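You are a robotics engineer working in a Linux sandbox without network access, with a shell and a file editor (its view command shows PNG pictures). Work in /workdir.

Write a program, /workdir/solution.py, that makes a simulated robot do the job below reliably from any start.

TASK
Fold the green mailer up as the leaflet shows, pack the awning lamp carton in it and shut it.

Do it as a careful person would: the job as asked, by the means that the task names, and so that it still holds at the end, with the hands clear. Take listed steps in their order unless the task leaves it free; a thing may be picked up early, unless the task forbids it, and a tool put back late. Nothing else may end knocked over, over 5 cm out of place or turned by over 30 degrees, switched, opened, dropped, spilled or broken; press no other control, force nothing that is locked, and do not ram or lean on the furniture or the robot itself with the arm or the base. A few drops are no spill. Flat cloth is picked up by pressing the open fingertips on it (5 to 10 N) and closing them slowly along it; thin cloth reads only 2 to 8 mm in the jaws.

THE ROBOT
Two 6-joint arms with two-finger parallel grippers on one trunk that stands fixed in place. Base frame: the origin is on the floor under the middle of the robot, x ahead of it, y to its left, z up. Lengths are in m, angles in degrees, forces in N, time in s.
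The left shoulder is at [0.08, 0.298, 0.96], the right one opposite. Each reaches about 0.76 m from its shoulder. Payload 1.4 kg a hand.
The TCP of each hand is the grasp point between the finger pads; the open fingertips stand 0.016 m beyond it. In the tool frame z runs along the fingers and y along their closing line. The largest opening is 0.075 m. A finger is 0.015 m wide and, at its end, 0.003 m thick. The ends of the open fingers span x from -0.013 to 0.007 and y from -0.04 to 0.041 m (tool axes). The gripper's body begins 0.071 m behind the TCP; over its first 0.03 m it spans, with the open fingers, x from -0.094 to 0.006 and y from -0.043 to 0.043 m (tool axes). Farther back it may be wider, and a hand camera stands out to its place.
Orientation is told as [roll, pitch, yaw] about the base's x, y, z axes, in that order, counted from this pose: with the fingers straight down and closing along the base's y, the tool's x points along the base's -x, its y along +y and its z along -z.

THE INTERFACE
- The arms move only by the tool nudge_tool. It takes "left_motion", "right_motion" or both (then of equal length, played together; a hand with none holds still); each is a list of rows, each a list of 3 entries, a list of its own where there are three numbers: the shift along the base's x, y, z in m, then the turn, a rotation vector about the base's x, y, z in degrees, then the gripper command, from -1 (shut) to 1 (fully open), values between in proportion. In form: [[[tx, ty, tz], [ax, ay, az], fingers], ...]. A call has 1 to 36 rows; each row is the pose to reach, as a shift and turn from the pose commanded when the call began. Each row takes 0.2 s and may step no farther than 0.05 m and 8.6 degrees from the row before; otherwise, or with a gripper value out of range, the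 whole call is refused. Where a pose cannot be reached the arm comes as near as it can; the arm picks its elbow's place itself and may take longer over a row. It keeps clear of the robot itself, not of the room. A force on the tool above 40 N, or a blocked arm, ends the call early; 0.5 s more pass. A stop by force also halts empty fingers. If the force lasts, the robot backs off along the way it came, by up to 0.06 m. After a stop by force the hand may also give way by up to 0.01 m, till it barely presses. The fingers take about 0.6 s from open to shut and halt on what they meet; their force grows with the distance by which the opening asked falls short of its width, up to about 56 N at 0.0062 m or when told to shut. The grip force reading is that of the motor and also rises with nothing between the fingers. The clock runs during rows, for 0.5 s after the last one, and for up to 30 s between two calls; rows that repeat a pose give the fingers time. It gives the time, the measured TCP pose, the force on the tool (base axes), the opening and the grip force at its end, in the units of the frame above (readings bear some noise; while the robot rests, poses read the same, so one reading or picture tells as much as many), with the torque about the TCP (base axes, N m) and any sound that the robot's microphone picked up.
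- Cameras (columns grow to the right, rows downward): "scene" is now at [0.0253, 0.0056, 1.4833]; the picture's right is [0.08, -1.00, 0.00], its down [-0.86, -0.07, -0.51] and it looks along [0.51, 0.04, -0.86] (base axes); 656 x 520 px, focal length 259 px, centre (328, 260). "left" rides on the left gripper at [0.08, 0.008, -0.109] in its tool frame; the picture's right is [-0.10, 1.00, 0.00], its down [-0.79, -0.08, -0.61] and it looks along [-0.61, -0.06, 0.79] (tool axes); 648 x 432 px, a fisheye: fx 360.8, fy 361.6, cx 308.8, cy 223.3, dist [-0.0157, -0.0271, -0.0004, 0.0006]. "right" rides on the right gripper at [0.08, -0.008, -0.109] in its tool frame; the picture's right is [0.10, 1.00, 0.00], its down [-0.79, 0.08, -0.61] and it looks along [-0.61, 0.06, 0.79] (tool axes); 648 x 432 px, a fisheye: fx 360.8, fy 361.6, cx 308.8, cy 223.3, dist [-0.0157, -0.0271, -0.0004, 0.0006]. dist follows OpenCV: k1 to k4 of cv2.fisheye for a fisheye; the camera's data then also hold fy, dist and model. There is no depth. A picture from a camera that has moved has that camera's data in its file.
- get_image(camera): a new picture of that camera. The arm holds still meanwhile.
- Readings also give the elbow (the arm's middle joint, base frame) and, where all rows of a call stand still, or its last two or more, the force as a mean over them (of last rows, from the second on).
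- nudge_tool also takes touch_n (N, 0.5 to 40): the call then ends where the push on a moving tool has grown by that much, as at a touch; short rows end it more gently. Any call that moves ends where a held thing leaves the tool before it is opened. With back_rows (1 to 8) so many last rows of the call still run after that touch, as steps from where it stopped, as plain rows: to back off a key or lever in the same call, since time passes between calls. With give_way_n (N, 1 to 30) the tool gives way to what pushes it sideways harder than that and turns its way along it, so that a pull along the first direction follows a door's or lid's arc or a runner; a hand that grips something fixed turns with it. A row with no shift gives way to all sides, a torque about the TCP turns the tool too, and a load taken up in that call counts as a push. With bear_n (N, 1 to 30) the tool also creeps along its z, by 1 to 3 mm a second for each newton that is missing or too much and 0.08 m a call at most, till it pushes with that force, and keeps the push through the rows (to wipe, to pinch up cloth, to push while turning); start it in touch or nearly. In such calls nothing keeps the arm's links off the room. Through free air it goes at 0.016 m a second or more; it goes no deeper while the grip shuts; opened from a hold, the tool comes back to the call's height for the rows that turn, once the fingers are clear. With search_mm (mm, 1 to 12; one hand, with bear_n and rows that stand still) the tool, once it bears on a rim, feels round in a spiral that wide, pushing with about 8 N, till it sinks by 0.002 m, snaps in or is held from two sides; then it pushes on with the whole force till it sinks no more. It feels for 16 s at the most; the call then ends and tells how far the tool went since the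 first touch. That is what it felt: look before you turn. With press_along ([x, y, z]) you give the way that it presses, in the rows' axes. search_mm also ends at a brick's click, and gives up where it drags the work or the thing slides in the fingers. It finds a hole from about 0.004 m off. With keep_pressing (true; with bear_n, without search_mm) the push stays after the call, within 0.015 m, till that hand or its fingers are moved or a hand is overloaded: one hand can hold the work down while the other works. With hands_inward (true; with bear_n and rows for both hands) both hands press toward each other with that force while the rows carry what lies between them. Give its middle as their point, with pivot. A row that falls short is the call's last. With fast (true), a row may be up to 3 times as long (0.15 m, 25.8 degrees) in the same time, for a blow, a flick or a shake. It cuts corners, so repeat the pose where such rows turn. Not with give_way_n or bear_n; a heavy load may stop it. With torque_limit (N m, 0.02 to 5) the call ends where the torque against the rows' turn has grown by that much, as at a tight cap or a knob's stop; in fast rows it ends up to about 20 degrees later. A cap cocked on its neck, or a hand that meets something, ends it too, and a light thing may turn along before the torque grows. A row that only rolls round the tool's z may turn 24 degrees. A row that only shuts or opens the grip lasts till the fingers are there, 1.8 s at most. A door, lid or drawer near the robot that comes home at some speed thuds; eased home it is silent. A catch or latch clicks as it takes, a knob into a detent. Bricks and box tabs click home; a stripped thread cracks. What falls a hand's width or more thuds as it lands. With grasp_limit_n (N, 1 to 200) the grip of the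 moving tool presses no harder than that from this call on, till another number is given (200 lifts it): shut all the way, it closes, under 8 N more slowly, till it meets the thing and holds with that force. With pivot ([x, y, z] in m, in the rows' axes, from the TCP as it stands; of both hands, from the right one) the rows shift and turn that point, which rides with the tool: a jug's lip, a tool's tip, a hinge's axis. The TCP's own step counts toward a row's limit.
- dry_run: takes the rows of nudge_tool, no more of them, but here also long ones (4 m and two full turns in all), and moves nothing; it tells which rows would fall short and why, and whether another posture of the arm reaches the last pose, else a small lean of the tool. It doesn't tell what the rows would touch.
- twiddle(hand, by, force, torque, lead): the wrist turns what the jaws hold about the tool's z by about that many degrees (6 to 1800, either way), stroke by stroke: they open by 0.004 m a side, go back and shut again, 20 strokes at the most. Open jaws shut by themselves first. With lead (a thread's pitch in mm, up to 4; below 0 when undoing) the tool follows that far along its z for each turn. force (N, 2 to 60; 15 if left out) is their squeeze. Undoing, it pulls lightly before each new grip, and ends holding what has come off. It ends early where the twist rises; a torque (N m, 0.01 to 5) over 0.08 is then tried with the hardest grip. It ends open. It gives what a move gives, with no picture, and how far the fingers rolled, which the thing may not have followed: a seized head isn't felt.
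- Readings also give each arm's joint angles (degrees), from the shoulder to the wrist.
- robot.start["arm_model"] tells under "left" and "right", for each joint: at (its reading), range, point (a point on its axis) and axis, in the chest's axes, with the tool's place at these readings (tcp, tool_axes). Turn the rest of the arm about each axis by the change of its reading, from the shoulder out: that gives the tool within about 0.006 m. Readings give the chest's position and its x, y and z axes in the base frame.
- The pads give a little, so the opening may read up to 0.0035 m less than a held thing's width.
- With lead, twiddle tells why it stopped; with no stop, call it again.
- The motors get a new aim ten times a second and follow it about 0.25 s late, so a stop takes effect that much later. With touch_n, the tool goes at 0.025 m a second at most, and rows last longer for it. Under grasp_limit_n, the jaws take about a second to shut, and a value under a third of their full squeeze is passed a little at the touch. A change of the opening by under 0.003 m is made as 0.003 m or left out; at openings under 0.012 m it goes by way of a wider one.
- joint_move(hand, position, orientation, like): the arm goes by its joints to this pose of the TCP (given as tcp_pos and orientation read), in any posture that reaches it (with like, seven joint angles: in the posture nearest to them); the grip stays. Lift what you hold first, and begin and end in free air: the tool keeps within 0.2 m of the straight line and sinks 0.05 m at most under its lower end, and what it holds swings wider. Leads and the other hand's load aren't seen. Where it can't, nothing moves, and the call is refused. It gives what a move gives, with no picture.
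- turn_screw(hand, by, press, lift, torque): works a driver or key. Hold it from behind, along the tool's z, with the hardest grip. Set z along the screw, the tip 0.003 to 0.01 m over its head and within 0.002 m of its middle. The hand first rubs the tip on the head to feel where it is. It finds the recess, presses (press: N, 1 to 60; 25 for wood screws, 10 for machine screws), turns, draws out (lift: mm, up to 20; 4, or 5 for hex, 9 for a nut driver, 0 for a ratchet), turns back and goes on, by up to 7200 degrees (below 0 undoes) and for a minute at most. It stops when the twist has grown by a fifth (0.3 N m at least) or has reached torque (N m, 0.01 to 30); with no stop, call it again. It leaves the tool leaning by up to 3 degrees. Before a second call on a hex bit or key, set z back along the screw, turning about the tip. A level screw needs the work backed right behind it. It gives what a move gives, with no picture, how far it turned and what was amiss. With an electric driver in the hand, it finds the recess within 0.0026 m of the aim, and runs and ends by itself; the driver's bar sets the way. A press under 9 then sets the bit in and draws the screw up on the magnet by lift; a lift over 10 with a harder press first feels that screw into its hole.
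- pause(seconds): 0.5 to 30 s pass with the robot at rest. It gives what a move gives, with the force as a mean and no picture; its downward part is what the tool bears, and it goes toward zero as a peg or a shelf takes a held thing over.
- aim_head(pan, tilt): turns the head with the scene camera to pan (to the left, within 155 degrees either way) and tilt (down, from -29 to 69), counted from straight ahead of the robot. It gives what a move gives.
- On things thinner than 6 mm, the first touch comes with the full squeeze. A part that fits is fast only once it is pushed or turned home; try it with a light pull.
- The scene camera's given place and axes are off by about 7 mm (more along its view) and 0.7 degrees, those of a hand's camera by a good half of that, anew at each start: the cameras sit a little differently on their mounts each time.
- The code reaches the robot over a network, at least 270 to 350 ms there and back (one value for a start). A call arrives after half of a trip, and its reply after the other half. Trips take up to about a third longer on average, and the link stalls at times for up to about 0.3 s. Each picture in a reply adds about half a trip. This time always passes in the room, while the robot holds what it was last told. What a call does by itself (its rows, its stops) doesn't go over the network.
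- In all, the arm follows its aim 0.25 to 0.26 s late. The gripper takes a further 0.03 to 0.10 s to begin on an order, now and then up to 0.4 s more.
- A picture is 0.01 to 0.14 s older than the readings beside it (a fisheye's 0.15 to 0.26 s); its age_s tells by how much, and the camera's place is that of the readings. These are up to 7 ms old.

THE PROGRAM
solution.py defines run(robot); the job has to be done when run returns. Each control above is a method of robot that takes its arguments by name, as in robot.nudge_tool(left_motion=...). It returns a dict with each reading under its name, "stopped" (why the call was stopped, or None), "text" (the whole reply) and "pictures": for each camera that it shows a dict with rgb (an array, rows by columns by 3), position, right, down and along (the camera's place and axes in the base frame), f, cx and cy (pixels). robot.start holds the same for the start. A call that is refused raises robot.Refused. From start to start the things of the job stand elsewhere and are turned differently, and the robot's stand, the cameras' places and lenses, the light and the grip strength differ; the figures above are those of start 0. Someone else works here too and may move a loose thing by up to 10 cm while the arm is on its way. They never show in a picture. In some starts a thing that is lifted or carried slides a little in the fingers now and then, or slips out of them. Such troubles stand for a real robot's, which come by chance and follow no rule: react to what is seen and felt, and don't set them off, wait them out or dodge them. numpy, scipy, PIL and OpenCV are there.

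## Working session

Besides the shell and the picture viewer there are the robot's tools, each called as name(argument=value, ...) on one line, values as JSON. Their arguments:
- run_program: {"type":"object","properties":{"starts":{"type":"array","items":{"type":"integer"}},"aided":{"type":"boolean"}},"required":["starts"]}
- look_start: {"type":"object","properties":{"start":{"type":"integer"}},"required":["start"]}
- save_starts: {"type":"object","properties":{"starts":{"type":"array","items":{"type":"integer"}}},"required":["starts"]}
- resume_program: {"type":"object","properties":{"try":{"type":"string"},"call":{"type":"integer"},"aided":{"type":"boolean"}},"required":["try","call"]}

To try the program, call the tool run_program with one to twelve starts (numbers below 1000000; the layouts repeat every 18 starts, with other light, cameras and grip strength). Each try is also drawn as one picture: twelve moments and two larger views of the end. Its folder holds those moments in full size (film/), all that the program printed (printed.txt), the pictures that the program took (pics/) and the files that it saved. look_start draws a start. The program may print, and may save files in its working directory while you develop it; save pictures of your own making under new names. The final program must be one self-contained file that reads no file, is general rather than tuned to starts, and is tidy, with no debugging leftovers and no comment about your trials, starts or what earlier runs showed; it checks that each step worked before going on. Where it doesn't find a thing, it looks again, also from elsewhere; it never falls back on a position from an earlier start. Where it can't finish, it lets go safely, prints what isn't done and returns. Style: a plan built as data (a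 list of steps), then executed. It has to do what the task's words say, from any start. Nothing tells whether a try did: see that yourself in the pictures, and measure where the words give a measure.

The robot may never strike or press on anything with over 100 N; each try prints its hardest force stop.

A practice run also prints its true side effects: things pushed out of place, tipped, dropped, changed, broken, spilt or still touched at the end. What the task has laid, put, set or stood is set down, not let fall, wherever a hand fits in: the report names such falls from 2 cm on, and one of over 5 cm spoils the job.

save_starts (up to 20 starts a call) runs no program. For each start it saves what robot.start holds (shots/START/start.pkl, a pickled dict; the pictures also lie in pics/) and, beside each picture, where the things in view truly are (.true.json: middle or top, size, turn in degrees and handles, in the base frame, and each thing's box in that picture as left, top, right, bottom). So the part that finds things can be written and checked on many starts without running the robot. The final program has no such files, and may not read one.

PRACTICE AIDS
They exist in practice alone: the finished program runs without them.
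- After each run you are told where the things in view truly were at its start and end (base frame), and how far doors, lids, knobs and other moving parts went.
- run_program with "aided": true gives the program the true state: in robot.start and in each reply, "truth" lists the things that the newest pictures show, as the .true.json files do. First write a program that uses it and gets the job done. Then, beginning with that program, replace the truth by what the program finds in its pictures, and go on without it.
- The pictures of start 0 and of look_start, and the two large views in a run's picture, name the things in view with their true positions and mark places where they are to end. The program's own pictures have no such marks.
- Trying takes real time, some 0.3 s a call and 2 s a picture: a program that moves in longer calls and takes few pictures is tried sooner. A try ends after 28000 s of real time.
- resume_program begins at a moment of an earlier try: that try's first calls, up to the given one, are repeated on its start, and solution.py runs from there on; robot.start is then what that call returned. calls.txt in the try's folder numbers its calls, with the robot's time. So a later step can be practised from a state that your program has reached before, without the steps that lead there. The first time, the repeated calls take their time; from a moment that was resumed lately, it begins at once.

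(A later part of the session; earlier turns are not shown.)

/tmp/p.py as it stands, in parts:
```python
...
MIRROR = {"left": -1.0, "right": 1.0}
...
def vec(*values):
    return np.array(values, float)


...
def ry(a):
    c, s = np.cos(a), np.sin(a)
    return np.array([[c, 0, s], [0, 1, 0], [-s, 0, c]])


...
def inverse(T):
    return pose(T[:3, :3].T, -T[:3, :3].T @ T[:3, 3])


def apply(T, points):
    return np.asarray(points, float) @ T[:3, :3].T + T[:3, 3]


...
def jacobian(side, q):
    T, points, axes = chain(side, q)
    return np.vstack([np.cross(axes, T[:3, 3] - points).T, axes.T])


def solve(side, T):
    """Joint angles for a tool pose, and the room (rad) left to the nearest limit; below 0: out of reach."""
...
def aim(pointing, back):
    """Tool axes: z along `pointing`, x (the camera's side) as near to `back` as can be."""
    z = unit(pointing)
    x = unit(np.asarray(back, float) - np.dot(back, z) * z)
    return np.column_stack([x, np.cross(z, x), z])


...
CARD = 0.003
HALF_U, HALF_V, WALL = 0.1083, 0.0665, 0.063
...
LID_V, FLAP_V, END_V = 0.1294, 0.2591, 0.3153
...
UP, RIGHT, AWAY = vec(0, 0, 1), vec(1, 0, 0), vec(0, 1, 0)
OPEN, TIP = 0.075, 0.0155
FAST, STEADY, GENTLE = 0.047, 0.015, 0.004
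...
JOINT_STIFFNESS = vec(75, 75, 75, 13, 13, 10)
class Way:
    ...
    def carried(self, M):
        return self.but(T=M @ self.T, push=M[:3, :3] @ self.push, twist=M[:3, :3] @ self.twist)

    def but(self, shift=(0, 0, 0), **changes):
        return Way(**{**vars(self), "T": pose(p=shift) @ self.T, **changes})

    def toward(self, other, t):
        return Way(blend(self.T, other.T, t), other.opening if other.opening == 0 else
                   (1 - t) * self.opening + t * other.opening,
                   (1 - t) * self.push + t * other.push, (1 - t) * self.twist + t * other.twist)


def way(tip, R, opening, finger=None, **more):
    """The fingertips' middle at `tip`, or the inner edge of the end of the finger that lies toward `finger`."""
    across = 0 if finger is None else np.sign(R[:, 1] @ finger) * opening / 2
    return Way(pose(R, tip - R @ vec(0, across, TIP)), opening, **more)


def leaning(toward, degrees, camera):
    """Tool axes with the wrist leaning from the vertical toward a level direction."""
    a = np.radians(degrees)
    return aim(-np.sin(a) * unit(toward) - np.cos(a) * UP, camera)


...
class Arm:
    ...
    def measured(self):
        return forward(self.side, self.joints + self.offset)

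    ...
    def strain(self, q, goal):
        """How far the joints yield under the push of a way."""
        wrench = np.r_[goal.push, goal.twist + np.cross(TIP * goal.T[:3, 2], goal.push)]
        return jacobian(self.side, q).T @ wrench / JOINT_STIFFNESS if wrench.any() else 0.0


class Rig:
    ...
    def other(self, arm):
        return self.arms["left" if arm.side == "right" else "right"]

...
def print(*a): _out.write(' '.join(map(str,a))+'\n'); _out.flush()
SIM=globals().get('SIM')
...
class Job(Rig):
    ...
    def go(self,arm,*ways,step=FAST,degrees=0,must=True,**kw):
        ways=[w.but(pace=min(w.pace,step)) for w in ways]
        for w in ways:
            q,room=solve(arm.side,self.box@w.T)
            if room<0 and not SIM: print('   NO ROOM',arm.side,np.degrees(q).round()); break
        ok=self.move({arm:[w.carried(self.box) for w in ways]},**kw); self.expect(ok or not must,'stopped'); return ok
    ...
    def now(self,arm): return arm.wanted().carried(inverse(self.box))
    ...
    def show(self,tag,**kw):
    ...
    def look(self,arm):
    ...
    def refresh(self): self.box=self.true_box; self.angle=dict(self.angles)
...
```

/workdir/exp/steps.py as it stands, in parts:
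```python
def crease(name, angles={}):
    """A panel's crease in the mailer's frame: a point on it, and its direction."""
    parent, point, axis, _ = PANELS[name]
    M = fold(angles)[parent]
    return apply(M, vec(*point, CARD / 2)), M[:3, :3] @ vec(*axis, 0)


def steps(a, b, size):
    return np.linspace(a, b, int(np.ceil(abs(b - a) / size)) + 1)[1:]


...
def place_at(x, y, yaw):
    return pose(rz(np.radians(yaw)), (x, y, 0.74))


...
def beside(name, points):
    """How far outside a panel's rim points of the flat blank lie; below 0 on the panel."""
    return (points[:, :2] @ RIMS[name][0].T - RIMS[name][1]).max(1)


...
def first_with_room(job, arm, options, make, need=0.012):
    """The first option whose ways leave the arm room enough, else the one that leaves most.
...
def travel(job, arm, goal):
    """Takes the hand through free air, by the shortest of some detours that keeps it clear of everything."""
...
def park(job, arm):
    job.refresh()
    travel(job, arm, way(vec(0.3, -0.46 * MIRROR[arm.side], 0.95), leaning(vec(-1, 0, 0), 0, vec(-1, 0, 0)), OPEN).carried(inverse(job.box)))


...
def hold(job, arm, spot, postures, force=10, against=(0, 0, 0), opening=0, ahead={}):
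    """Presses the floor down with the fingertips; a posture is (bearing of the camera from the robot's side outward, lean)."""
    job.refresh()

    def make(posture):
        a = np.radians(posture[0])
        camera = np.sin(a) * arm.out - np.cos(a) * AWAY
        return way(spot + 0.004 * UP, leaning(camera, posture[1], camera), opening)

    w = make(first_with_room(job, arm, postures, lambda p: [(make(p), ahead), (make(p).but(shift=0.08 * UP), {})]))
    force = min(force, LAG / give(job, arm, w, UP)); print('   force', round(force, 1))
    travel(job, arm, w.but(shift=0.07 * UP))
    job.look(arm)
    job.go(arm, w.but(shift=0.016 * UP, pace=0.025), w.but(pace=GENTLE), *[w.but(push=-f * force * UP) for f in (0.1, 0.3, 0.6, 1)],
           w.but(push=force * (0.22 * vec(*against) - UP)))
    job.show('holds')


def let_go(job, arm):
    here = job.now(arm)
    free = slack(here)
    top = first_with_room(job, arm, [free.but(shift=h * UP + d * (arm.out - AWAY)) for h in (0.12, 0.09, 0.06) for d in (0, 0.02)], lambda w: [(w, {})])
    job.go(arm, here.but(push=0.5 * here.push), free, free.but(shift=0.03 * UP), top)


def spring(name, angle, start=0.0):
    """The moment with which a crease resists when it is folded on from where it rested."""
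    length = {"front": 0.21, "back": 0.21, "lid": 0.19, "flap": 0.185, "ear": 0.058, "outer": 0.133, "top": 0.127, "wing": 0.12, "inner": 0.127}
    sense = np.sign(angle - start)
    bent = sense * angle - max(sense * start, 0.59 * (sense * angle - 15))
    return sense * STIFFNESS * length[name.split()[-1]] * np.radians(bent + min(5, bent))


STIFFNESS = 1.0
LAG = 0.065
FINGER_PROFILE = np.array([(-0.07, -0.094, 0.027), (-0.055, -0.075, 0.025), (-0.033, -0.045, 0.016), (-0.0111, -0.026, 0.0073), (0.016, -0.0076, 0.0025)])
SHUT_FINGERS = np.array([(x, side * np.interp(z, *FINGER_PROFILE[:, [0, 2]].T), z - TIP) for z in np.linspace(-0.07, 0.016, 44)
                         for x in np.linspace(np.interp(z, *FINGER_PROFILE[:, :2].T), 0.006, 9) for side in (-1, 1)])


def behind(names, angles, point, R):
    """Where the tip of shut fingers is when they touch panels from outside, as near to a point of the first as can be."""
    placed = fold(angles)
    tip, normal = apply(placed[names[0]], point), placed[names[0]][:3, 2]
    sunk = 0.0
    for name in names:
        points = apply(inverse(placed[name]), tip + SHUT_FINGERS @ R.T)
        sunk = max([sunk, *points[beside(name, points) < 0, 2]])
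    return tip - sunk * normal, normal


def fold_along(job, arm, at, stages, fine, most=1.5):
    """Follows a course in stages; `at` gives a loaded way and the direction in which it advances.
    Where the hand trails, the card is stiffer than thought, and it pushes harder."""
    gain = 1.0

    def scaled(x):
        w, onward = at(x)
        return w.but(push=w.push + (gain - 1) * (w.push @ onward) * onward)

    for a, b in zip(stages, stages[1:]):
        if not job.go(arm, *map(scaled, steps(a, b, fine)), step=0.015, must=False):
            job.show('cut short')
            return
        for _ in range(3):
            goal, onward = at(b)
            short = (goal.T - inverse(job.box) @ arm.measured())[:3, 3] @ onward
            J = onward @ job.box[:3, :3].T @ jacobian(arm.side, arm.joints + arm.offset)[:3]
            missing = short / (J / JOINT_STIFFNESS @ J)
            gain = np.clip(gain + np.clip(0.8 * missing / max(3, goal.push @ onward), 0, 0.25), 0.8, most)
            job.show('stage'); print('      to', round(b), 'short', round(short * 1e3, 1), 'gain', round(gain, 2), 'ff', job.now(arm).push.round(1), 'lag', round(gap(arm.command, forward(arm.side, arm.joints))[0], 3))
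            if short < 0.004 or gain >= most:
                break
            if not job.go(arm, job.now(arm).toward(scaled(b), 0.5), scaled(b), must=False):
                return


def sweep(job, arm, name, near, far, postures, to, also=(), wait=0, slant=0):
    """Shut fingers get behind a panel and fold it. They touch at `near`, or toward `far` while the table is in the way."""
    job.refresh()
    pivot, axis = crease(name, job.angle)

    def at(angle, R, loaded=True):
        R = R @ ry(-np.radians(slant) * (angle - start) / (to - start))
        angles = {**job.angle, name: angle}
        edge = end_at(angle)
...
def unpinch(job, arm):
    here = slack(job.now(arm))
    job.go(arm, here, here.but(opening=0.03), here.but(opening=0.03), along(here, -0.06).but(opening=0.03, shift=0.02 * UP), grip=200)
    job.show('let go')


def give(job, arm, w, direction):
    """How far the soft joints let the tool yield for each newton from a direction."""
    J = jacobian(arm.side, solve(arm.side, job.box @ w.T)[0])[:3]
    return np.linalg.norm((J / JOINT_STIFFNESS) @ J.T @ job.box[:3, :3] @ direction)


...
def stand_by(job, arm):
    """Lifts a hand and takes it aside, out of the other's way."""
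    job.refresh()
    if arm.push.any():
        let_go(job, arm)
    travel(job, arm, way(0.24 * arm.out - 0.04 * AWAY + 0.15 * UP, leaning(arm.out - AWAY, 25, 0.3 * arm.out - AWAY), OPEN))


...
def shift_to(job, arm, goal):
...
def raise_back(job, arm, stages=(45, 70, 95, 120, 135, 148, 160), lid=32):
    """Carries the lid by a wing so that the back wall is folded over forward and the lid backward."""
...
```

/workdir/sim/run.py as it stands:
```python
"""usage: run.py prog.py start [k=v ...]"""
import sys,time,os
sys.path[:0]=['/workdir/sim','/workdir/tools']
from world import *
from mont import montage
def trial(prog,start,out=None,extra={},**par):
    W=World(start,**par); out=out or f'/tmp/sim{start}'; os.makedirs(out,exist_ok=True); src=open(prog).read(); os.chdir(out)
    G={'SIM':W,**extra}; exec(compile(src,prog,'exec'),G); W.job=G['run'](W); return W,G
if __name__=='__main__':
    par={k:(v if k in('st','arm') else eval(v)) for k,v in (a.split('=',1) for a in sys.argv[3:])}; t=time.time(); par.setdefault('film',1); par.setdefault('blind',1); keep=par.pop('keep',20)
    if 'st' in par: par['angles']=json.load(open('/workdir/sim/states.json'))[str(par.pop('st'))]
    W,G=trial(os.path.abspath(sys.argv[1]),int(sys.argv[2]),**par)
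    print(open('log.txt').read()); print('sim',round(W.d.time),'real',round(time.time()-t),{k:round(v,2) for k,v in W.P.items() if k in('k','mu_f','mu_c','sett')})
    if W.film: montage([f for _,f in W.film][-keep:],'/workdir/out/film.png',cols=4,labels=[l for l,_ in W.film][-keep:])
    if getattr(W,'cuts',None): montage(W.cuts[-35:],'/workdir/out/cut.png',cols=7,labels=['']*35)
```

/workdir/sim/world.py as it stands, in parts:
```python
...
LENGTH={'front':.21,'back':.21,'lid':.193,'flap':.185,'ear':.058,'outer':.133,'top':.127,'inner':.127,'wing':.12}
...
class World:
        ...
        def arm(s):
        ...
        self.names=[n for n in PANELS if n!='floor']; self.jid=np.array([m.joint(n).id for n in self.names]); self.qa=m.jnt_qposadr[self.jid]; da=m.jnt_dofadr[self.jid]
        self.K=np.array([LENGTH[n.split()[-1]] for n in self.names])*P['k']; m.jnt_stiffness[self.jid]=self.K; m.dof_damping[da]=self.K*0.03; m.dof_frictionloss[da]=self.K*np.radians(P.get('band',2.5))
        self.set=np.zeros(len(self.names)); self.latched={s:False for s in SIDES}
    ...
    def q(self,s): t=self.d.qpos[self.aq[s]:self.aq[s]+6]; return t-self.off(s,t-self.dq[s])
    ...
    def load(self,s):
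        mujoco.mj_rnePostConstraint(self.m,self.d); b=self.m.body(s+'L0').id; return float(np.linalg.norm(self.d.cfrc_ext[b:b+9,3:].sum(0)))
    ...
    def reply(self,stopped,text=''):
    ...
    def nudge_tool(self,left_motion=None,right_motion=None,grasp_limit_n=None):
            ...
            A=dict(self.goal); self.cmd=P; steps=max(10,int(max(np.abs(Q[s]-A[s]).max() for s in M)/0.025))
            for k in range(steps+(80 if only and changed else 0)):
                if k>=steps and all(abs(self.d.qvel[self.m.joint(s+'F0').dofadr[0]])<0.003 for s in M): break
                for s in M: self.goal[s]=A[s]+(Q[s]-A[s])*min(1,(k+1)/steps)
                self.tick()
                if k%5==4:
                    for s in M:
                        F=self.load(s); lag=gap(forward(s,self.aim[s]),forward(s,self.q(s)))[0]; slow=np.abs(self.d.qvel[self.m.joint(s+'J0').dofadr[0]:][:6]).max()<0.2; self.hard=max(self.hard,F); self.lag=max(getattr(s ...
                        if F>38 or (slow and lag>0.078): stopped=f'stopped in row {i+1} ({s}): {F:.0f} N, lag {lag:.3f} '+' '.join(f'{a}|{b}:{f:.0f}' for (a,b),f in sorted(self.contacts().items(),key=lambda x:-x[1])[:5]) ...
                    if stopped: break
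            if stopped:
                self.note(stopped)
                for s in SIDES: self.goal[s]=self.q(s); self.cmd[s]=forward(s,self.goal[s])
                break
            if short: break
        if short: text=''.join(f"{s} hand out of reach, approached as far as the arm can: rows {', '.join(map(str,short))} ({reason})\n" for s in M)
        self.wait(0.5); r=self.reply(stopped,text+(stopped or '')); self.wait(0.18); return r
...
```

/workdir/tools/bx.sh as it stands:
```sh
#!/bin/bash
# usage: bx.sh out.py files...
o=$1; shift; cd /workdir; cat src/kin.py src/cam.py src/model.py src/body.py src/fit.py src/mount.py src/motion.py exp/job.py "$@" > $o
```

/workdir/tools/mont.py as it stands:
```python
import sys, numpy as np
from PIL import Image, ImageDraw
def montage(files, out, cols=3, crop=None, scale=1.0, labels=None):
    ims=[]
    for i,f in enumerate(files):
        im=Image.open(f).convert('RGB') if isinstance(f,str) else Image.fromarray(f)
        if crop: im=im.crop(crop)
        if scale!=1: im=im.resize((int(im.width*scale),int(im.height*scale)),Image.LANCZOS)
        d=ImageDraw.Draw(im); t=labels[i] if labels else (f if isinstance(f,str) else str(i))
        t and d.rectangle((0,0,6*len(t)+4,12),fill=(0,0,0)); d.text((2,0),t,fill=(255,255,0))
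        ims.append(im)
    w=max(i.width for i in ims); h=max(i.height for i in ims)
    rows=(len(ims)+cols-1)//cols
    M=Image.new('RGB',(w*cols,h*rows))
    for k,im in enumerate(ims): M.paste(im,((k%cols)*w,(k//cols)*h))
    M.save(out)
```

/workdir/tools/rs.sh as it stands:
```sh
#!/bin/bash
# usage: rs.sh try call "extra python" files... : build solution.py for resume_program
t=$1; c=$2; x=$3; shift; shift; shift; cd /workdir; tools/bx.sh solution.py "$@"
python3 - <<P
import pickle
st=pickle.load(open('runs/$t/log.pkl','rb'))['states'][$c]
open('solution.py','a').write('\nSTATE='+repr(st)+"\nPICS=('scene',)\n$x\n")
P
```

```bash
cd /workdir; python3 - <<'E'
s=open('exp/steps.py').read()
a=s.index('def fold_along'); b=s.index('def sweep')
s=s[:a]+'''def fold_along(job, arm, at, stages, fine, most=2.8, gain=1.0):
    """Follows a course in stages; `at` gives a loaded way and the direction in which it advances.
    Where the hand trails, the card is stiffer than thought, and it pushes harder."""

    def scaled(x):
        w, onward = at(x)
        return w.but(push=w.push + (gain - 1) * (w.push @ onward) * onward)

    for a, b in zip(stages, stages[1:]):
        ways = list(map(scaled, steps(a, b, fine)))
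        for _ in range(3):
            if not job.go(arm, *ways, step=0.015, must=False):
                job.show('cut short')
                return
            goal, onward = at(b)
            short, force = (goal.T - inverse(job.box) @ arm.measured())[:3, 3] @ onward, goal.push @ onward
            J = onward @ job.box[:3, :3].T @ jacobian(arm.side, arm.joints + arm.offset)[:3]
            missing = short / (J / JOINT_STIFFNESS @ J)
            job.show('stage'); print('      to', round(b), 'short', round(short * 1e3, 1), 'model', round(force, 1), 'gain', round(gain, 2), 'missing', round(missing, 1), 'dq', np.degrees(arm.aim - arm.joints).round(), job.reply[arm.side + '_wrist_force'])
            gain = np.clip(gain + np.clip(missing, -2, 2) * force / (force ** 2 + 6), 0.8, most)
            if short < 0.008 or gain >= most:
                break
            ways = [job.now(arm).toward(scaled(b), 0.5), scaled(b)]


'''+s[b:]
s=s.replace("force = min(force, LAG / give(job, arm, w, UP)); print('   force', round(force, 1))\n","force = min(force, 0.2 / np.abs(arm.strain(solve(arm.side, job.box @ w.T)[0], w.but(push=-UP).carried(job.box))).max())\n")
s=s.replace("LAG = 0.065\n","")
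s=s.replace("w.but(pace=GENTLE), *[w.but(push=-f * force * UP) for f in (0.1, 0.3, 0.6, 1)],","w.but(pace=GENTLE), *[w.but(push=-f * force * UP) for f in (0.05, 0.15, 0.3, 0.5, 0.7, 0.85, 1)],")
s=s.replace("force * (0.22 * vec(*against) - UP)","force * (0.12 * vec(*against) - UP)")
s=s.replace('''for side in (-1, 1)])

''','''for side in (-1, 1)]
                        + [(x, y, z - TIP) for x in np.linspace(-0.094, 0.006, 6) for y in (-0.043, 0.043) for z in (-0.071, -0.08, -0.09)])

''',1)
s+='''

# The course of the back wall's fold: its angle, the fingertip's place along the crease and from it, the hand's lean.
BACK = np.array([(20, 0.082, 0.095, 58), (55, 0.06, 0.09, 62), (90, 0.025, 0.082, 65), (120, 0.02, 0.068, 62), (145, 0.025, 0.054, 56), (172, 0.03, 0.05, 50)])


def fold_back(job, arm, to=170):
    """Shut fingers reach behind the raised lid from the side and fold the back wall over onto the floor."""
    job.refresh()
    s, start, (pivot, axis) = MIRROR[arm.side], dict(job.angle), crease("back")

    def angles(back):
        return {**start, "back": back, "lid": np.interp(back, (start["back"], 60, 120, 150, 172), (start["lid"], 6, 3, 0, -30))}

    def at(back, slant, loaded=True):
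        u, r, lean = (np.interp(back, BACK[:, 0], column) for column in BACK.T[1:])
        R = leaning(arm.out, lean, -AWAY) @ ry(-np.radians(slant))
        tip, normal = behind(("lid", "back") if r > WALL else ("back", "lid"), angles(back), vec(s * u, HALF_V + r, 0), R)
        return way(np.maximum(tip, (-1, -1, 0.005)), R, 0, push=loaded * normal * spring("back", back, start["back"]) / r), normal

    first = start["back"]
    slant = first_with_room(job, arm, range(-12, 13, 3), lambda g: [(at(first, g)[0].but(shift=0.05 * arm.out + 0.02 * UP), {})] + [
        (at(a, g)[0], angles(a)) for a in (55, 90, 120, 145, to)], 0.004)
    under = at(first, slant, False)[0].but(shift=-0.003 * UP)
    travel(job, arm, under.but(shift=0.05 * arm.out + 0.02 * UP))
    job.look(arm)
    job.go(arm, under.but(shift=0.04 * arm.out), under, step=0.012)
    fold_along(job, arm, lambda a: at(a, slant), [first, 50, 70, 90, 110, 130, 150, to], 5)
    job.show('swept')
    job.memo['back'] = [at(a, slant, False)[0] for a in steps(to, 75, 15)]


def flip_lid(job, arm, to=-100):
    job.refresh()
    s, start = MIRROR[arm.side], dict(job.angle)

    def at(lid, R, loaded=True):
        tip, normal = behind(("flap", "lid"), {**start, "lid": lid}, vec(s * 0.075, FLAP_V + 0.012, 0), R, -1)
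        return way(tip, R, 0, push=loaded * normal * -spring("lid", lid, start["lid"] + 20) / 0.14), normal

    first = start["lid"]
    R = first_with_room(job, arm, [leaning(arm.out, l, -AWAY) @ ry(-np.radians(g)) for l in (60, 50, 40, 30) for g in (30, 20, 10, 0)], lambda R: [
        (at(first, R)[0].but(shift=0.04 * arm.out), {})] + [(at(a, R)[0], {"lid": a}) for a in np.linspace(first, to, 4)], 0.004)
    under = at(first, R, False)[0].but(shift=-0.004 * at(first, R)[1])
    travel(job, arm, under.but(shift=0.04 * arm.out))
    job.look(arm)
    job.go(arm, under, step=0.012)
    fold_along(job, arm, lambda a: at(a, R), np.linspace(first, to, 6), 5)
    job.show('flipped')
    job.go(arm, *[at(a, R, False)[0] for a in steps(to, first, 15)], under.but(shift=0.04 * arm.out), step=0.02)
    job.show('left')
'''
s=s.replace('''def behind(names, angles, point, R):''','''def behind(names, angles, point, R, sense=1):''')
s=s.replace('''    tip, normal = apply(placed[names[0]], point), placed[names[0]][:3, 2]
    sunk = 0.0''','''    tip, normal = apply(placed[names[0]], point), sense * placed[names[0]][:3, 2]
    sunk = 0.0''')
s=s.replace('''        sunk = max([sunk, *points[beside(name, points) < 0, 2]])''','''        sunk = max([sunk, *CARD / 2 + sense * (points[beside(name, points) < 0, 2] - CARD / 2)])''')
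open('exp/steps.py','w').write(s)
w=open('sim/world.py').read()
w=w.replace("self.K=np.array([LENGTH[n.split()[-1]] for n in self.names])*P['k'];","self.K=np.array([LENGTH[n.split()[-1]]*(P.get('kk',2) if ' ' not in n else 1) for n in self.names])*P['k'];")
w=w.replace("(slow and lag>0.078)","(slow and np.abs(self.aim[s]-self.q(s)).max()>0.265)")
open('sim/world.py','w').write(w)
import json
S=json.load(open('sim/states.json')); S={k:v for k,v in S.items() if '_' not in k}; S['z']={**S['w'],'back':30,'lid':-5}; json.dump(S,open('sim/states.json','w'))
E
cat > exp/z1.py <<'E'
def main(job):
    L=job.arms['left']; R=job.other(L)
    if SIM: park(job,L); park(job,R)
    else:
        let_go(job,R); shift_to(job,L,place_at(0.41,0.17,-90)); unpinch(job,L); stand_by(job,R)
    hold(job,L,0.122*L.out-0.03*AWAY,[(90,35),(70,35),(90,45),(50,35),(90,25)],22,AWAY,0.05,ahead={'back':150})
    fold_back(job,R)
    let_go(job,L); flip_lid(job,L); stand_by(job,L)
    job.go(R,*job.memo['back'],job.memo['back'][-1].but(shift=0.12*R.out+0.04*UP),step=0.02); job.show('end')
E
tools/bx.sh /tmp/p.py exp/steps.py exp/z1.py; python3 sim/run.py /tmp/p.py 7 film=1 st=z place=[0.41,0.17,-90] contacts=1 | grep -v "look\|^$" | cut -c1-150
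```

```text
   option 2 of 5 0.016
[6] holds 17s @410,170,-90 l[-122,-30,7]w50 back=26 lid=-6 LI=18 LW=92 RI=16 RW=92
       L outer|L4:13.7 L outer|L1:12.9 L outer|table:9.5 floor|table:7.0 front|table:3.5 back|table:2.9 L top|table:2.2 L front ear|table:1.9
   option 6 of 9 -0.0
   TEXT 10 right hand out of reach, approached as far as the arm can: rows 4 (right: out of reach [ 21.  90. -64. -62. -49.  40.])
[10] FAILED stopped 25s @412,169,-90 l[-122,-30,7]w50 r[108,160,16]w0 
       L outer|L4:19.0 L outer|table:9.5 floor|table:7.4 L outer|L1:6.7 front|table:3.7 L top|table:2.4 L front ear|table:1.9 back|table:1.4
sim 25 real 3 {'k': 1.11, 'mu_f': 0.61, 'mu_c': 0.48, 'sett': 0.58}
```

```bash
cd /workdir; sed -i 's/place_at(0.41,0.17,-90)/place_at(0.38,0.17,-100)/' exp/z1.py; tools/bx.sh /tmp/p.py exp/steps.py exp/z1.py; python3 sim/run.py /tmp/p.py 7 film=1 st=z place=[0.38,0.17,-100] contacts=0 | grep -v "look\|^$" | cut -c1-150
```

```text
   option 0 of 5 0.007
[6] holds 17s @380,170,-100 l[-122,-30,6]w50 back=26 lid=-6 LI=18 LW=92 RI=16 RW=92
[11] stage 28s @382,169,-100 tilt(5, 9) l[-121,-30,6]w50 r[69,144,58]w0 back=39 lid=-3 LFE=5 LBE=3 LO=5
      to 50 short 4.8 model 1.2 gain 1.0 missing 1.0 dq [ 1. -1.  1. -1. -2.  1.] [26.0, 3.0, -3.7]
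[12] stage 29s @382,169,-100 tilt(4, 7) l[-121,-30,6]w50 r[51,107,81]w0 back=63 lid=8
      to 70 short 6.4 model 1.8 gain 1.16 missing 1.3 dq [ 2. -1.  1. -1. -0.  1.] [19.9, 1.0, -2.6]
[13] stage 31s @381,169,-100 tilt(4, 8) l[-121,-30,6]w50 r[33,86,82]w0 back=80 lid=5 LBE=-2
      to 90 short 12.8 model 2.3 gain 1.42 missing 2.2 dq [ 3. -1.  2.  0. -2.  1.] [19.0, 0.8, -2.3]
[14] stage 32s @381,169,-100 tilt(4, 7) l[-121,-30,6]w50 r[31,83,81]w0 
      to 90 short 10.0 model 2.3 gain 1.82 missing 1.7 dq [ 3. -0.  2.  1. -2.  1.] [18.2, 0.8, -2.1]
[15] stage 34s @381,169,-100 tilt(4, 7) l[-121,-30,6]w50 r[30,81,81]w0 back=84
      to 90 short 7.9 model 2.3 gain 2.18 missing 1.4 dq [ 3. -0.  2.  1. -3.  1.] [18.1, 0.9, -1.9]
[16] stage 35s @377,167,-101 l[-122,-30,6]w50 r[28,68,64]w0 back=95 lid=-16 LFE=1 LO=0 LW=80
      to 110 short 10.8 model 3.0 gain 2.46 missing 1.6 dq [ 5.  0.  2.  2. -3.  1.] [21.0, -0.8, -0.7]
[17] stage 36s @376,167,-101 l[-122,-30,6]w50 r[27,67,62]w0 
      to 110 short 8.2 model 3.0 gain 2.78 missing 1.2 dq [ 5.  1.  2.  3. -4.  0.] [18.9, -1.8, -0.2]
[18] stage 38s @373,167,-102 l[-122,-30,6]w50 r[24,66,54]w0 lid=-20 LW=76
      to 130 short 20.1 model 3.9 gain 2.8 missing 2.7 dq [ 6.  3.  4.  8. -2. -3.] [21.1, -1.4, 4.7]
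[19] stage 40s @356,168,-109 l[-121,-29,6]w50 r[26,75,3]w0 back=77 lid=4 LW=90
      to 150 short -14.7 model 5.2 gain 2.8 missing -2.0 dq [ 5.  4.  3.  9. -2. -3.] [7.6, -6.4, 8.9]
[20] stage 42s @356,167,-109 tilt(1, 1) l[-121,-29,6]w50 r[25,75,3]w0 
      to 170 short -6.3 model 6.1 gain 2.48 missing -1.0 dq [ 4.  6.  3.  8.  4. -3.] [-2.8, -10.8, 16.0]
[20] swept 42s @356,167,-109 tilt(1, 1) l[-121,-29,6]w50 r[25,75,3]w0 
   option 0 of 6 0.002
Traceback (most recent call last):
  File "/tmp/p.py", line 663, in run
    try: main(job)
         ~~~~^^^^^
  File "/tmp/p.py", line 1186, in main
    let_go(job,L); flip_lid(job,L); stand_by(job,L)
    ~~~~~~^^^^^^^
  File "/tmp/p.py", line 861, in let_go
    job.go(arm, here.but(push=0.5 * here.push), free, free.but(shift=0.03 * UP), top)
    ~~~~~~^^^^^^^^^^^^^^^^^^^^^^^^^^^^^^^^^^^^^^^^^^^^^^^^^^^^^^^^^^^^^^^^^^^^^^^^^^^
  File "/tmp/p.py", line 627, in go
    ok=self.move({arm:[w.carried(self.box) for w in ways]},**kw); self.expect(ok or not must,'stopped'); return ok
  File "/tmp/p.py", line 581, in move
    self.note(self.robot.nudge_tool(**motions))
    ~~~~~~~~~^^^^^^^^^^^^^^^^^^^^^^^^^^^^^^^^^^
  File "/tmp/p.py", line 618, in note
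    (super().note(r) if 'left_opening' in r else None); self.truth(r); self.calls+=1; self.states[self.calls]=self.state()
                                                                                                              ~~~~~~~~~~^^
  File "/tmp/p.py", line 616, in state
    def state(self): return pickle.dumps({**{s:vars(self.arms[s]) for s in SIDES},**{k:getattr(self,k) for k in ('calls','seen','box','angle','angles'
                            ~~~~~~~~~~~~^^^^^^^^^^^^^^^^^^^^^^^^^^^^^^^^^^^^^^^^^^^^^^^^^^^^^^^^^^^^^^^^^^^^^^^^^^^^^^^^^^^^^^^^^^^^^^^^^^^^^^^^^^^^^^
sim 44 real 7 {'k': 1.11, 'mu_f': 0.61, 'mu_c': 0.48, 'sett': 0.58}
```

```bash
cd /workdir; python3 - <<'E'
s=open('exp/steps.py').read()
s=s.replace('''        a = np.radians(posture[0])
        camera = np.sin(a) * arm.out - np.cos(a) * AWAY
        return way(spot + 0.004 * UP, leaning(camera, posture[1], camera), opening)
''','''        toward, camera = (np.sin(a) * arm.out - np.cos(a) * AWAY for a in np.radians((posture[0], posture[-1] if posture[2:] else posture[0])))
        return way(spot + 0.004 * UP, leaning(toward, posture[1], camera), opening)
''')
s=s.replace('''    job.memo['back'] = [at(a, slant, False)[0] for a in steps(to, 75, 15)]
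''','''    return [at(a, slant, False)[0] for a in steps(to, 75, 15)]
''')
open('exp/steps.py','w').write(s)
E
cat > exp/z1.py <<'E'
def main(job):
    L=job.arms['left']; R=job.other(L)
    if SIM: park(job,L); park(job,R)
    else:
        let_go(job,R); shift_to(job,L,place_at(0.38,0.17,-100)); unpinch(job,L); stand_by(job,R)
    hold(job,L,0.122*L.out-0.03*AWAY,[(90,30,0),(75,30,0),(90,40,0),(90,30,25)],22,AWAY,ahead={'back':130})
    back=fold_back(job,R)
    let_go(job,L); flip_lid(job,L); stand_by(job,L)
    job.go(R,*back,back[-1].but(shift=0.12*R.out+0.04*UP),step=0.02); job.show('end')
E
tools/bx.sh /tmp/p.py exp/steps.py exp/z1.py; python3 sim/run.py /tmp/p.py 7 film=1 st=z place=[0.38,0.17,-100] contacts=0 | grep -v "look\|^$" | cut -c1-150
```

```text
   option 1 of 4 0.019
[6] holds 14s @380,170,-100 l[-122,-30,5]w0 back=25 lid=-7 LI=18 LW=92 RI=16 RW=92
[11] stage 25s @383,169,-100 tilt(4, 8) l[-121,-30,5]w0 r[69,143,58]w0 back=40 lid=-3 LFE=4 LBE=3 LO=5
      to 50 short 4.3 model 1.2 gain 1.0 missing 0.9 dq [ 1. -1.  1. -1. -2.  1.] [26.2, 3.2, -3.8]
[12] stage 26s @383,169,-100 tilt(4, 7) l[-121,-30,5]w0 r[50,107,80]w0 back=63 lid=8
      to 70 short 6.7 model 1.8 gain 1.15 missing 1.4 dq [ 2. -1.  1. -1. -1.  1.] [20.1, 1.7, -2.8]
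[13] stage 28s @383,169,-100 tilt(4, 7) l[-121,-30,5]w0 r[33,85,81]w0 back=80 lid=5 LBE=-2
      to 90 short 13.0 model 2.3 gain 1.41 missing 2.3 dq [ 3. -1.  2.  0. -2.  1.] [19.0, 0.8, -2.3]
[14] stage 29s @383,169,-100 tilt(4, 7) l[-121,-30,5]w0 r[31,82,81]w0 back=83
      to 90 short 9.8 model 2.3 gain 1.82 missing 1.7 dq [ 3. -0.  2.  1. -2.  1.] [18.2, 0.8, -2.1]
[15] stage 30s @382,169,-100 tilt(4, 8) l[-121,-30,5]w0 r[29,79,81]w0 
      to 90 short 7.3 model 2.3 gain 2.17 missing 1.3 dq [ 3. -0.  2.  1. -3.  1.] [17.9, 1.1, -2.0]
[16] stage 32s @380,167,-101 l[-122,-30,5]w0 r[27,47,64]w0 back=114 lid=-1 LFE=1 LO=0
      to 110 short -5.1 model 3.0 gain 2.43 missing -0.8 dq [ 3.  0.  2.  1. -1.  1.] [18.4, -0.1, -0.1]
[17] stage 34s @380,167,-101 l[-122,-30,5]w0 r[25,27,49]w0 back=135 RBE=-3
      to 130 short -7.3 model 3.9 gain 2.27 missing -1.1 dq [ 3.  2.  3.  5.  1. -2.] [14.0, 0.4, 3.8]
[18] stage 35s @378,167,-102 l[-122,-30,5]w0 r[25,23,43]w0 back=142 LBE=-9 RBE=-6
      to 150 short 6.8 model 5.2 gain 2.07 missing 1.0 dq [ 3.  6.  2.  6.  5. -3.] [-6.8, -11.7, 15.8]
[19] stage 37s @378,167,-102 l[-122,-30,5]w0 r[24,20,37]w0 back=147 LBE=-13 RBE=-9
      to 170 short 22.5 model 6.1 gain 2.23 missing 3.6 dq [ 2.  8.  2.  6. 10. -5.] [-10.7, -12.3, 22.5]
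[20] stage 38s @378,167,-102 l[-122,-30,5]w0 r[24,18,34]w0 back=150 LBE=-16 RBE=-14
      to 170 short 18.9 model 6.1 gain 2.51 missing 3.0 dq [ 2.  8.  3.  6. 11. -5.] [-8.5, -10.1, 23.3]
[21] stage 40s @378,167,-102 l[-122,-30,5]w0 r[24,13,24]w0 back=161 lid=-10 LBE=-77 RBE=-57
      to 170 short 8.5 model 6.1 gain 2.79 missing 1.4 dq [ 1.  8.  4.  7. 10. -5.] [-5.7, -6.6, 22.4]
[21] swept 40s @378,167,-102 l[-122,-30,5]w0 r[24,13,24]w0 
   option 2 of 16 0.003
   TEXT 25 left hand out of reach, approached as far as the arm can: rows 4 (left: the arm would meet the robot's body)
[25] FAILED stopped 46s @378,167,-102 l[-86,-130,67]w0 r[24,13,23]w0 LBE=-81
sim 46 real 10 {'k': 1.11, 'mu_f': 0.61, 'mu_c': 0.48, 'sett': 0.58}
```

```bash
cd /workdir; python3 - <<'E'
s=open('exp/steps.py').read()
s=s.replace('''[leaning(arm.out, l, -AWAY) @ ry(-np.radians(g)) for l in (60, 50, 40, 30) for g in (30, 20, 10, 0)], lambda R: [
        (at(first, R)[0].but(shift=0.04 * arm.out), {})] + [(at(a, R)[0], {"lid": a}) for a in np.linspace(first, to, 4)], 0.004)''',
'''[leaning(arm.out - k * AWAY, l, c * UP) for l in (75, 65, 55) for k in (0, 0.25) for c in (1, -1)], lambda R: [
        (at(first, R)[0].but(shift=0.04 * arm.out), {})] + [(at(a, R)[0], {"lid": a}) for a in np.linspace(first, to, 4)], 0.006)''')
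open('exp/steps.py','w').write(s)
E
tools/bx.sh /tmp/p.py exp/steps.py exp/z1.py; python3 sim/run.py /tmp/p.py 7 film=1 st=z place=[0.38,0.17,-100] contacts=0 | grep -v "look\|^$" | cut -c1-150 | sed -n '/swept/,$p'
```

```text
[21] swept 40s @378,167,-102 l[-122,-30,5]w0 r[24,13,24]w0 
   option 6 of 12 0.021
[26] stage 50s @379,166,-102 l[-75,-99,115]w0 r[24,14,23]w0 lid=-27 LBE=-81
      to -29 short 2.1 model 0.6 gain 1.0 missing 0.7 dq [-0. -1. -1.  2.  2. -1.] [-5.4, 0.0, -5.7]
[27] stage 52s @379,166,-102 l[-75,-64,143]w0 r[23,14,24]w0 lid=-44
      to -47 short 2.2 model 0.8 gain 1.07 missing 0.7 dq [-1. -1. -1.  2.  2. -1.] [-5.6, 0.6, -5.7]
[28] stage 53s @380,167,-102 l[-75,-20,158]w0 r[23,15,24]w0 lid=-61 flap=-3
      to -65 short 2.2 model 1.0 gain 1.15 missing 0.9 dq [-1.  1. -1.  1.  2. -2.] [-11.3, -4.0, 1.3]
[29] stage 55s @381,167,-102 l[-74,23,160]w0 r[23,15,24]w0 lid=-78 LBE=-79
      to -82 short 1.5 model 1.1 gain 1.27 missing 0.9 dq [-1.  1. -1. -0.  2. -2.] [-13.2, -4.2, 2.3]
[30] stage 57s @381,166,-104 l[-74,55,156]w0 r[24,27,24]w0 back=157 lid=-88 LBE=-72
      to -100 short 9.9 model 1.3 gain 1.41 missing 6.9 dq [-1.  2. -2. -5.  1. -3.] [-19.9, -2.7, 7.7]
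[31] stage 58s @381,165,-104 l[-74,56,157]w0 r[23,28,24]w0 
      to -100 short 8.1 model 1.3 gain 1.75 missing 5.8 dq [-0.  2. -1. -5.  1. -2.] [-16.7, -1.9, 7.4]
[32] stage 59s @382,164,-105 l[-75,56,157]w0 r[23,28,24]w0 
      to -100 short 7.0 model 1.3 gain 2.09 missing 5.0 dq [-0.  2. -1. -5.  0. -2.] [-16.2, -2.5, 7.4]
[32] flipped 59s @382,164,-105 l[-75,56,157]w0 r[23,28,24]w0 
[33] left 63s @380,166,-104 l[-112,-131,76]w0 r[23,27,23]w0 lid=-39 LBE=-75
[35] end 73s @304,200,-120 l[-227,-26,148]w75 r[117,219,122]w0 back=85 lid=-43 LBE=-40 RBE=-27
sim 73 real 16 {'k': 1.11, 'mu_f': 0.61, 'mu_c': 0.48, 'sett': 0.58}
```

```bash
cd /workdir; python3 - <<'E'
s=open('exp/z1.py').read()
s=s.replace('''        let_go(job,R); shift''','''        hold(job,R,-0.016*AWAY,[(90,30),(70,30),(90,40)],18,AWAY); raise_back(job,L,(40,58),40)
        let_go(job,R); shift''')
open('exp/z1.py','w').write(s)
E
tools/rs.sh 023_start25 77 "" exp/steps.py exp/z1.py
```

```text
(no output)
```

resume_program(try="023_start25", call=77, aided=true)

```text
start 25: the program ran to its end; ended at 181 s after 17 calls; force stops 0; side effects: spare mailer left dust is still touched; picture: runs/025_start25/film.png
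truly, at the start (base frame, m): green mailer middle [0.347, 0.2, 0.741], turned -88.0 degrees; awning lamp carton middle [0.774, -0.127, 0.756], turned -43.0 degrees; green mailer inside top [0.351, 0.2, 0.743], turned -88.0 degrees; green mailer front wall middle [0.249, 0.196, 0.741], turned to 0.0 degrees (shut 90.0, open 0.0); green mailer left outer wall middle [0.341, 0.34, 0.741], turned to 0.0 degrees (shut 90.0, open 0.0); green mailer left front ear middle [0.245, 0.33, 0.741], turned to -0.0 degrees (shut 90.0, open 0.0); green mailer back wall middle [0.445, 0.204, 0.741], turned to -0.0 degrees (shut 90.0, open 0.0); green mailer left wall top middle [0.34, 0.375, 0.741], turned to 0.0 degrees (shut 90.0, open 0.0); green mailer left back ear middle [0.438, 0.339, 0.741], turned to 0.0 degrees (shut 90.0, open 0.0); green mailer left inner wall middle [0.338, 0.409, 0.741], turned to 0.0 degrees (shut 90.0, open 0.0); green mailer right outer wall middle [0.353, 0.06, 0.741], turned to 0.0 degrees (shut 90.0, open 0.0); green mailer right front ear middle [0.256, 0.061, 0.741], turned to -0.0 degrees (shut 90.0, open 0.0); green mailer right back ear middle [0.449, 0.069, 0.741], turned to 0.0 degrees (shut 90.0, open 0.0); green mailer right wall top middle [0.355, 0.025, 0.741], turned to 0.0 degrees (shut 90.0, open 0.0); green mailer lid middle [0.541, 0.208, 0.741], turned to -0.0 degrees (shut 90.0, open 0.0); green mailer left lid wing middle [0.538, 0.329, 0.741], turned to 0.0 degrees (shut 90.0, open 0.0)
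truly, at the end (base frame, m): green mailer middle [0.358, 0.165, 0.743], turned -97.0 degrees; awning lamp carton middle [0.774, -0.127, 0.756], turned -43.0 degrees; green mailer inside top [0.362, 0.164, 0.744], turned -97.0 degrees; green mailer left lid wing middle [0.55, 0.236, 0.806], turned to 96.9 degrees (shut 90.0, open 0.0); green mailer left back ear middle [0.468, 0.287, 0.754], turned to 0.5 degrees (shut 90.0, open 0.0); green mailer lid middle [0.545, 0.142, 0.782], turned to -0.7 degrees (shut 90.0, open 0.0); green mailer back wall middle [0.454, 0.153, 0.753], turned to 18.4 degrees (shut 90.0, open 0.0); green mailer front wall middle [0.261, 0.176, 0.743], turned to 0.0 degrees (shut 90.0, open 0.0); green mailer tuck flap middle [0.632, 0.131, 0.81], turned to 0.1 degrees (shut 90.0, open 0.0); green mailer left outer wall middle [0.374, 0.304, 0.744], turned to 0.0 degrees (shut 90.0, open 0.0); green mailer left wall top middle [0.378, 0.338, 0.744], turned to 1.0 degrees (shut 90.0, open 0.0); green mailer right front ear middle [0.246, 0.042, 0.742], turned to 0.4 degrees (shut 90.0, open 0.0); green mailer right lid wing middle [0.528, 0.047, 0.804], turned to 93.0 degrees (shut 90.0, open 0.0); green mailer right outer wall middle [0.341, 0.025, 0.742], turned to 0.5 degrees (shut 90.0, open 0.0); green mailer left inner wall middle [0.382, 0.371, 0.753], turned to 14.9 degrees (shut 90.0, open 0.0); green mailer left front ear middle [0.278, 0.31, 0.744], turned to 0.1 degrees (shut 90.0, open 0.0)
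truly, parts that move: green mailer front wall turns from 90 (shut) to 0 (open) degrees: 0 at the start, 0 to 0 on the way, 0 at the end; green mailer left outer wall turns from 90 (shut) to 0 (open) degrees: 0 at the start, 0 to 0 on the way, 0 at the end; green mailer left front ear turns from 90 (shut) to 0 (open) degrees: -0 at the start, -0 to 0.1 on the way, 0.1 at the end; green mailer back wall turns from 90 (shut) to 0 (open) degrees: -0 at the start, -0 to 45.7 on the way, 18.4 at the end; green mailer left wall top turns from 90 (shut) to 0 (open) degrees: 0 at the start, 0 to 1 on the way, 1 at the end; green mailer left back ear turns from 90 (shut) to 0 (open) degrees: 0 at the start, 0 to 0.5 on the way, 0.5 at the end; green mailer left inner wall turns from 90 (shut) to 0 (open) degrees: 0 at the start, 0 to 14.9 on the way, 14.9 at the end; green mailer right outer wall turns from 90 (shut) to 0 (open) degrees: 0 at the start, 0 to 0.5 on the way, 0.5 at the end
```

```bash
cd /workdir; grep -v look runs/025_start25/log.txt | cut -c1-170
```

```text
[81] holds 158s @321,164,-90 l[-238,-46,149]w75 r[4,-19,0]w0 LI=15 LW=95 RW=93
   option 5 of 18 0.007
[86] pinched 167s @321,164,-90 l[-100,169,15]w2 r[4,-19,0]w0 
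[87] stage 170s @321,164,-90 l[-99,155,64]w2 r[4,-19,0]w0 back=28
      to 40 short 11.7 model 2.8 gain 1.0 missing 6.4 dq [-1. -3.  1.  4. -0. -1.] [8.7, 0.1, -4.9]
[88] stage 172s @320,164,-90 l[-100,135,86]w2 r[5,-20,-1]w0 back=46 lid=-9
      to 58 short 10.5 model 3.4 gain 1.1 missing 4.8 dq [-1. -2.  2.  6.  1. -1.] [9.9, 1.4, -6.1]
[89] swept 172s @320,164,-90 l[-100,135,86]w2 r[5,-20,-1]w0 
[91] rests 175s @320,164,-90 l[-101,160,49]w2 r[4,-19,-1]w0 back=19 lid=-1 LW=99
   TEXT 93 left hand out of reach, approached as far as the arm can: row 3 (row 3: the arm would meet the other arm; short by 0.007 m and 1.0 degrees)
[94] FAILED stopped 180s @358,165,-97 tilt(1, 2) l[-99,163,50]w2 r[5,-55,129]w0 
real 133
```

```bash
cd /workdir; sed -i 's/let_go(job,R); shift_to(job,L,place_at(0.38,0.17,-100)); unpinch(job,L); stand_by(job,R)/stand_by(job,R); shift_to(job,L,place_at(0.38,0.17,-100)); unpinch(job,L)/; s/(40,58),40/(40,62),42/' exp/z1.py; tools/rs.sh 023_start25 77 "" exp/steps.py exp/z1.py
```

```text
(no output)
```

resume_program(try="023_start25", call=77, aided=true)

```text
start 25: the program ran to its end; ended at 261 s after 59 calls; force stops 1, the hardest at 40 N; side effects: none; picture: runs/026_start25/film.png
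truly, at the start (base frame, m): green mailer middle [0.347, 0.2, 0.741], turned -88.0 degrees; awning lamp carton middle [0.774, -0.127, 0.756], turned -43.0 degrees; green mailer inside top [0.351, 0.2, 0.743], turned -88.0 degrees; green mailer front wall middle [0.249, 0.196, 0.741], turned to 0.0 degrees (shut 90.0, open 0.0); green mailer left outer wall middle [0.341, 0.34, 0.741], turned to 0.0 degrees (shut 90.0, open 0.0); green mailer left front ear middle [0.245, 0.33, 0.741], turned to -0.0 degrees (shut 90.0, open 0.0); green mailer back wall middle [0.445, 0.204, 0.741], turned to -0.0 degrees (shut 90.0, open 0.0); green mailer left wall top middle [0.34, 0.375, 0.741], turned to 0.0 degrees (shut 90.0, open 0.0); green mailer left back ear middle [0.438, 0.339, 0.741], turned to 0.0 degrees (shut 90.0, open 0.0); green mailer left inner wall middle [0.338, 0.409, 0.741], turned to 0.0 degrees (shut 90.0, open 0.0); green mailer right outer wall middle [0.353, 0.06, 0.741], turned to 0.0 degrees (shut 90.0, open 0.0); green mailer right front ear middle [0.256, 0.061, 0.741], turned to -0.0 degrees (shut 90.0, open 0.0); green mailer right back ear middle [0.449, 0.069, 0.741], turned to 0.0 degrees (shut 90.0, open 0.0); green mailer right wall top middle [0.355, 0.025, 0.741], turned to 0.0 degrees (shut 90.0, open 0.0); green mailer lid middle [0.541, 0.208, 0.741], turned to -0.0 degrees (shut 90.0, open 0.0); green mailer left lid wing middle [0.538, 0.329, 0.741], turned to 0.0 degrees (shut 90.0, open 0.0)
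truly, at the end (base frame, m): green mailer middle [0.245, 0.287, 0.742], turned -137.0 degrees; awning lamp carton middle [0.774, -0.127, 0.756], turned -43.0 degrees; green mailer inside top [0.247, 0.284, 0.743], turned -137.0 degrees; green mailer lid middle [0.364, 0.158, 0.809], turned to 0.4 degrees (shut 90.0, open 0.0); green mailer back wall middle [0.308, 0.218, 0.758], turned to 31.4 degrees (shut 90.0, open 0.0); green mailer right lid wing middle [0.287, 0.101, 0.829], turned to 92.7 degrees (shut 90.0, open 0.0); green mailer tuck flap middle [0.418, 0.1, 0.858], turned to 0.2 degrees (shut 90.0, open 0.0); green mailer right back ear middle [0.209, 0.127, 0.757], turned to 0.2 degrees (shut 90.0, open 0.0); green mailer left inner wall middle [0.397, 0.428, 0.75], turned to 14.6 degrees (shut 90.0, open 0.0); green mailer left lid wing middle [0.426, 0.231, 0.829], turned to 95.0 degrees (shut 90.0, open 0.0); green mailer left wall top middle [0.373, 0.406, 0.742], turned to 0.8 degrees (shut 90.0, open 0.0); green mailer left outer wall middle [0.347, 0.382, 0.742], turned to 0.0 degrees (shut 90.0, open 0.0); green mailer left front ear middle [0.278, 0.449, 0.742], turned to 1.1 degrees (shut 90.0, open 0.0); green mailer left back ear middle [0.407, 0.311, 0.757], turned to -1.3 degrees (shut 90.0, open 0.0); green mailer right outer wall middle [0.142, 0.191, 0.742], turned to -0.0 degrees (shut 90.0, open 0.0); green mailer right inner wall middle [0.092, 0.144, 0.741], turned to 0.0 degrees (shut 90.0, open 0.0)
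truly, parts that move: green mailer front wall turns from 90 (shut) to 0 (open) degrees: 0 at the start, 0 to 0.3 on the way, 0.3 at the end; green mailer left outer wall turns from 90 (shut) to 0 (open) degrees: 0 at the start, 0 to 3.8 on the way, 0 at the end; green mailer left front ear turns from 90 (shut) to 0 (open) degrees: -0 at the start, -0 to 3.6 on the way, 1.1 at the end; green mailer back wall turns from 90 (shut) to 0 (open) degrees: -0 at the start, -0 to 76 on the way, 31.4 at the end; green mailer left wall top turns from 90 (shut) to 0 (open) degrees: 0 at the start, 0 to 1 on the way, 0.8 at the end; green mailer left back ear turns from 90 (shut) to 0 (open) degrees: 0 at the start, -3.8 to 1.9 on the way, -1.3 at the end; green mailer left inner wall turns from 90 (shut) to 0 (open) degrees: 0 at the start, 0 to 14.9 on the way, 14.6 at the end; green mailer right outer wall turns from 90 (shut) to 0 (open) degrees: 0 at the start, 0 to 0.6 on the way, -0 at the end
```

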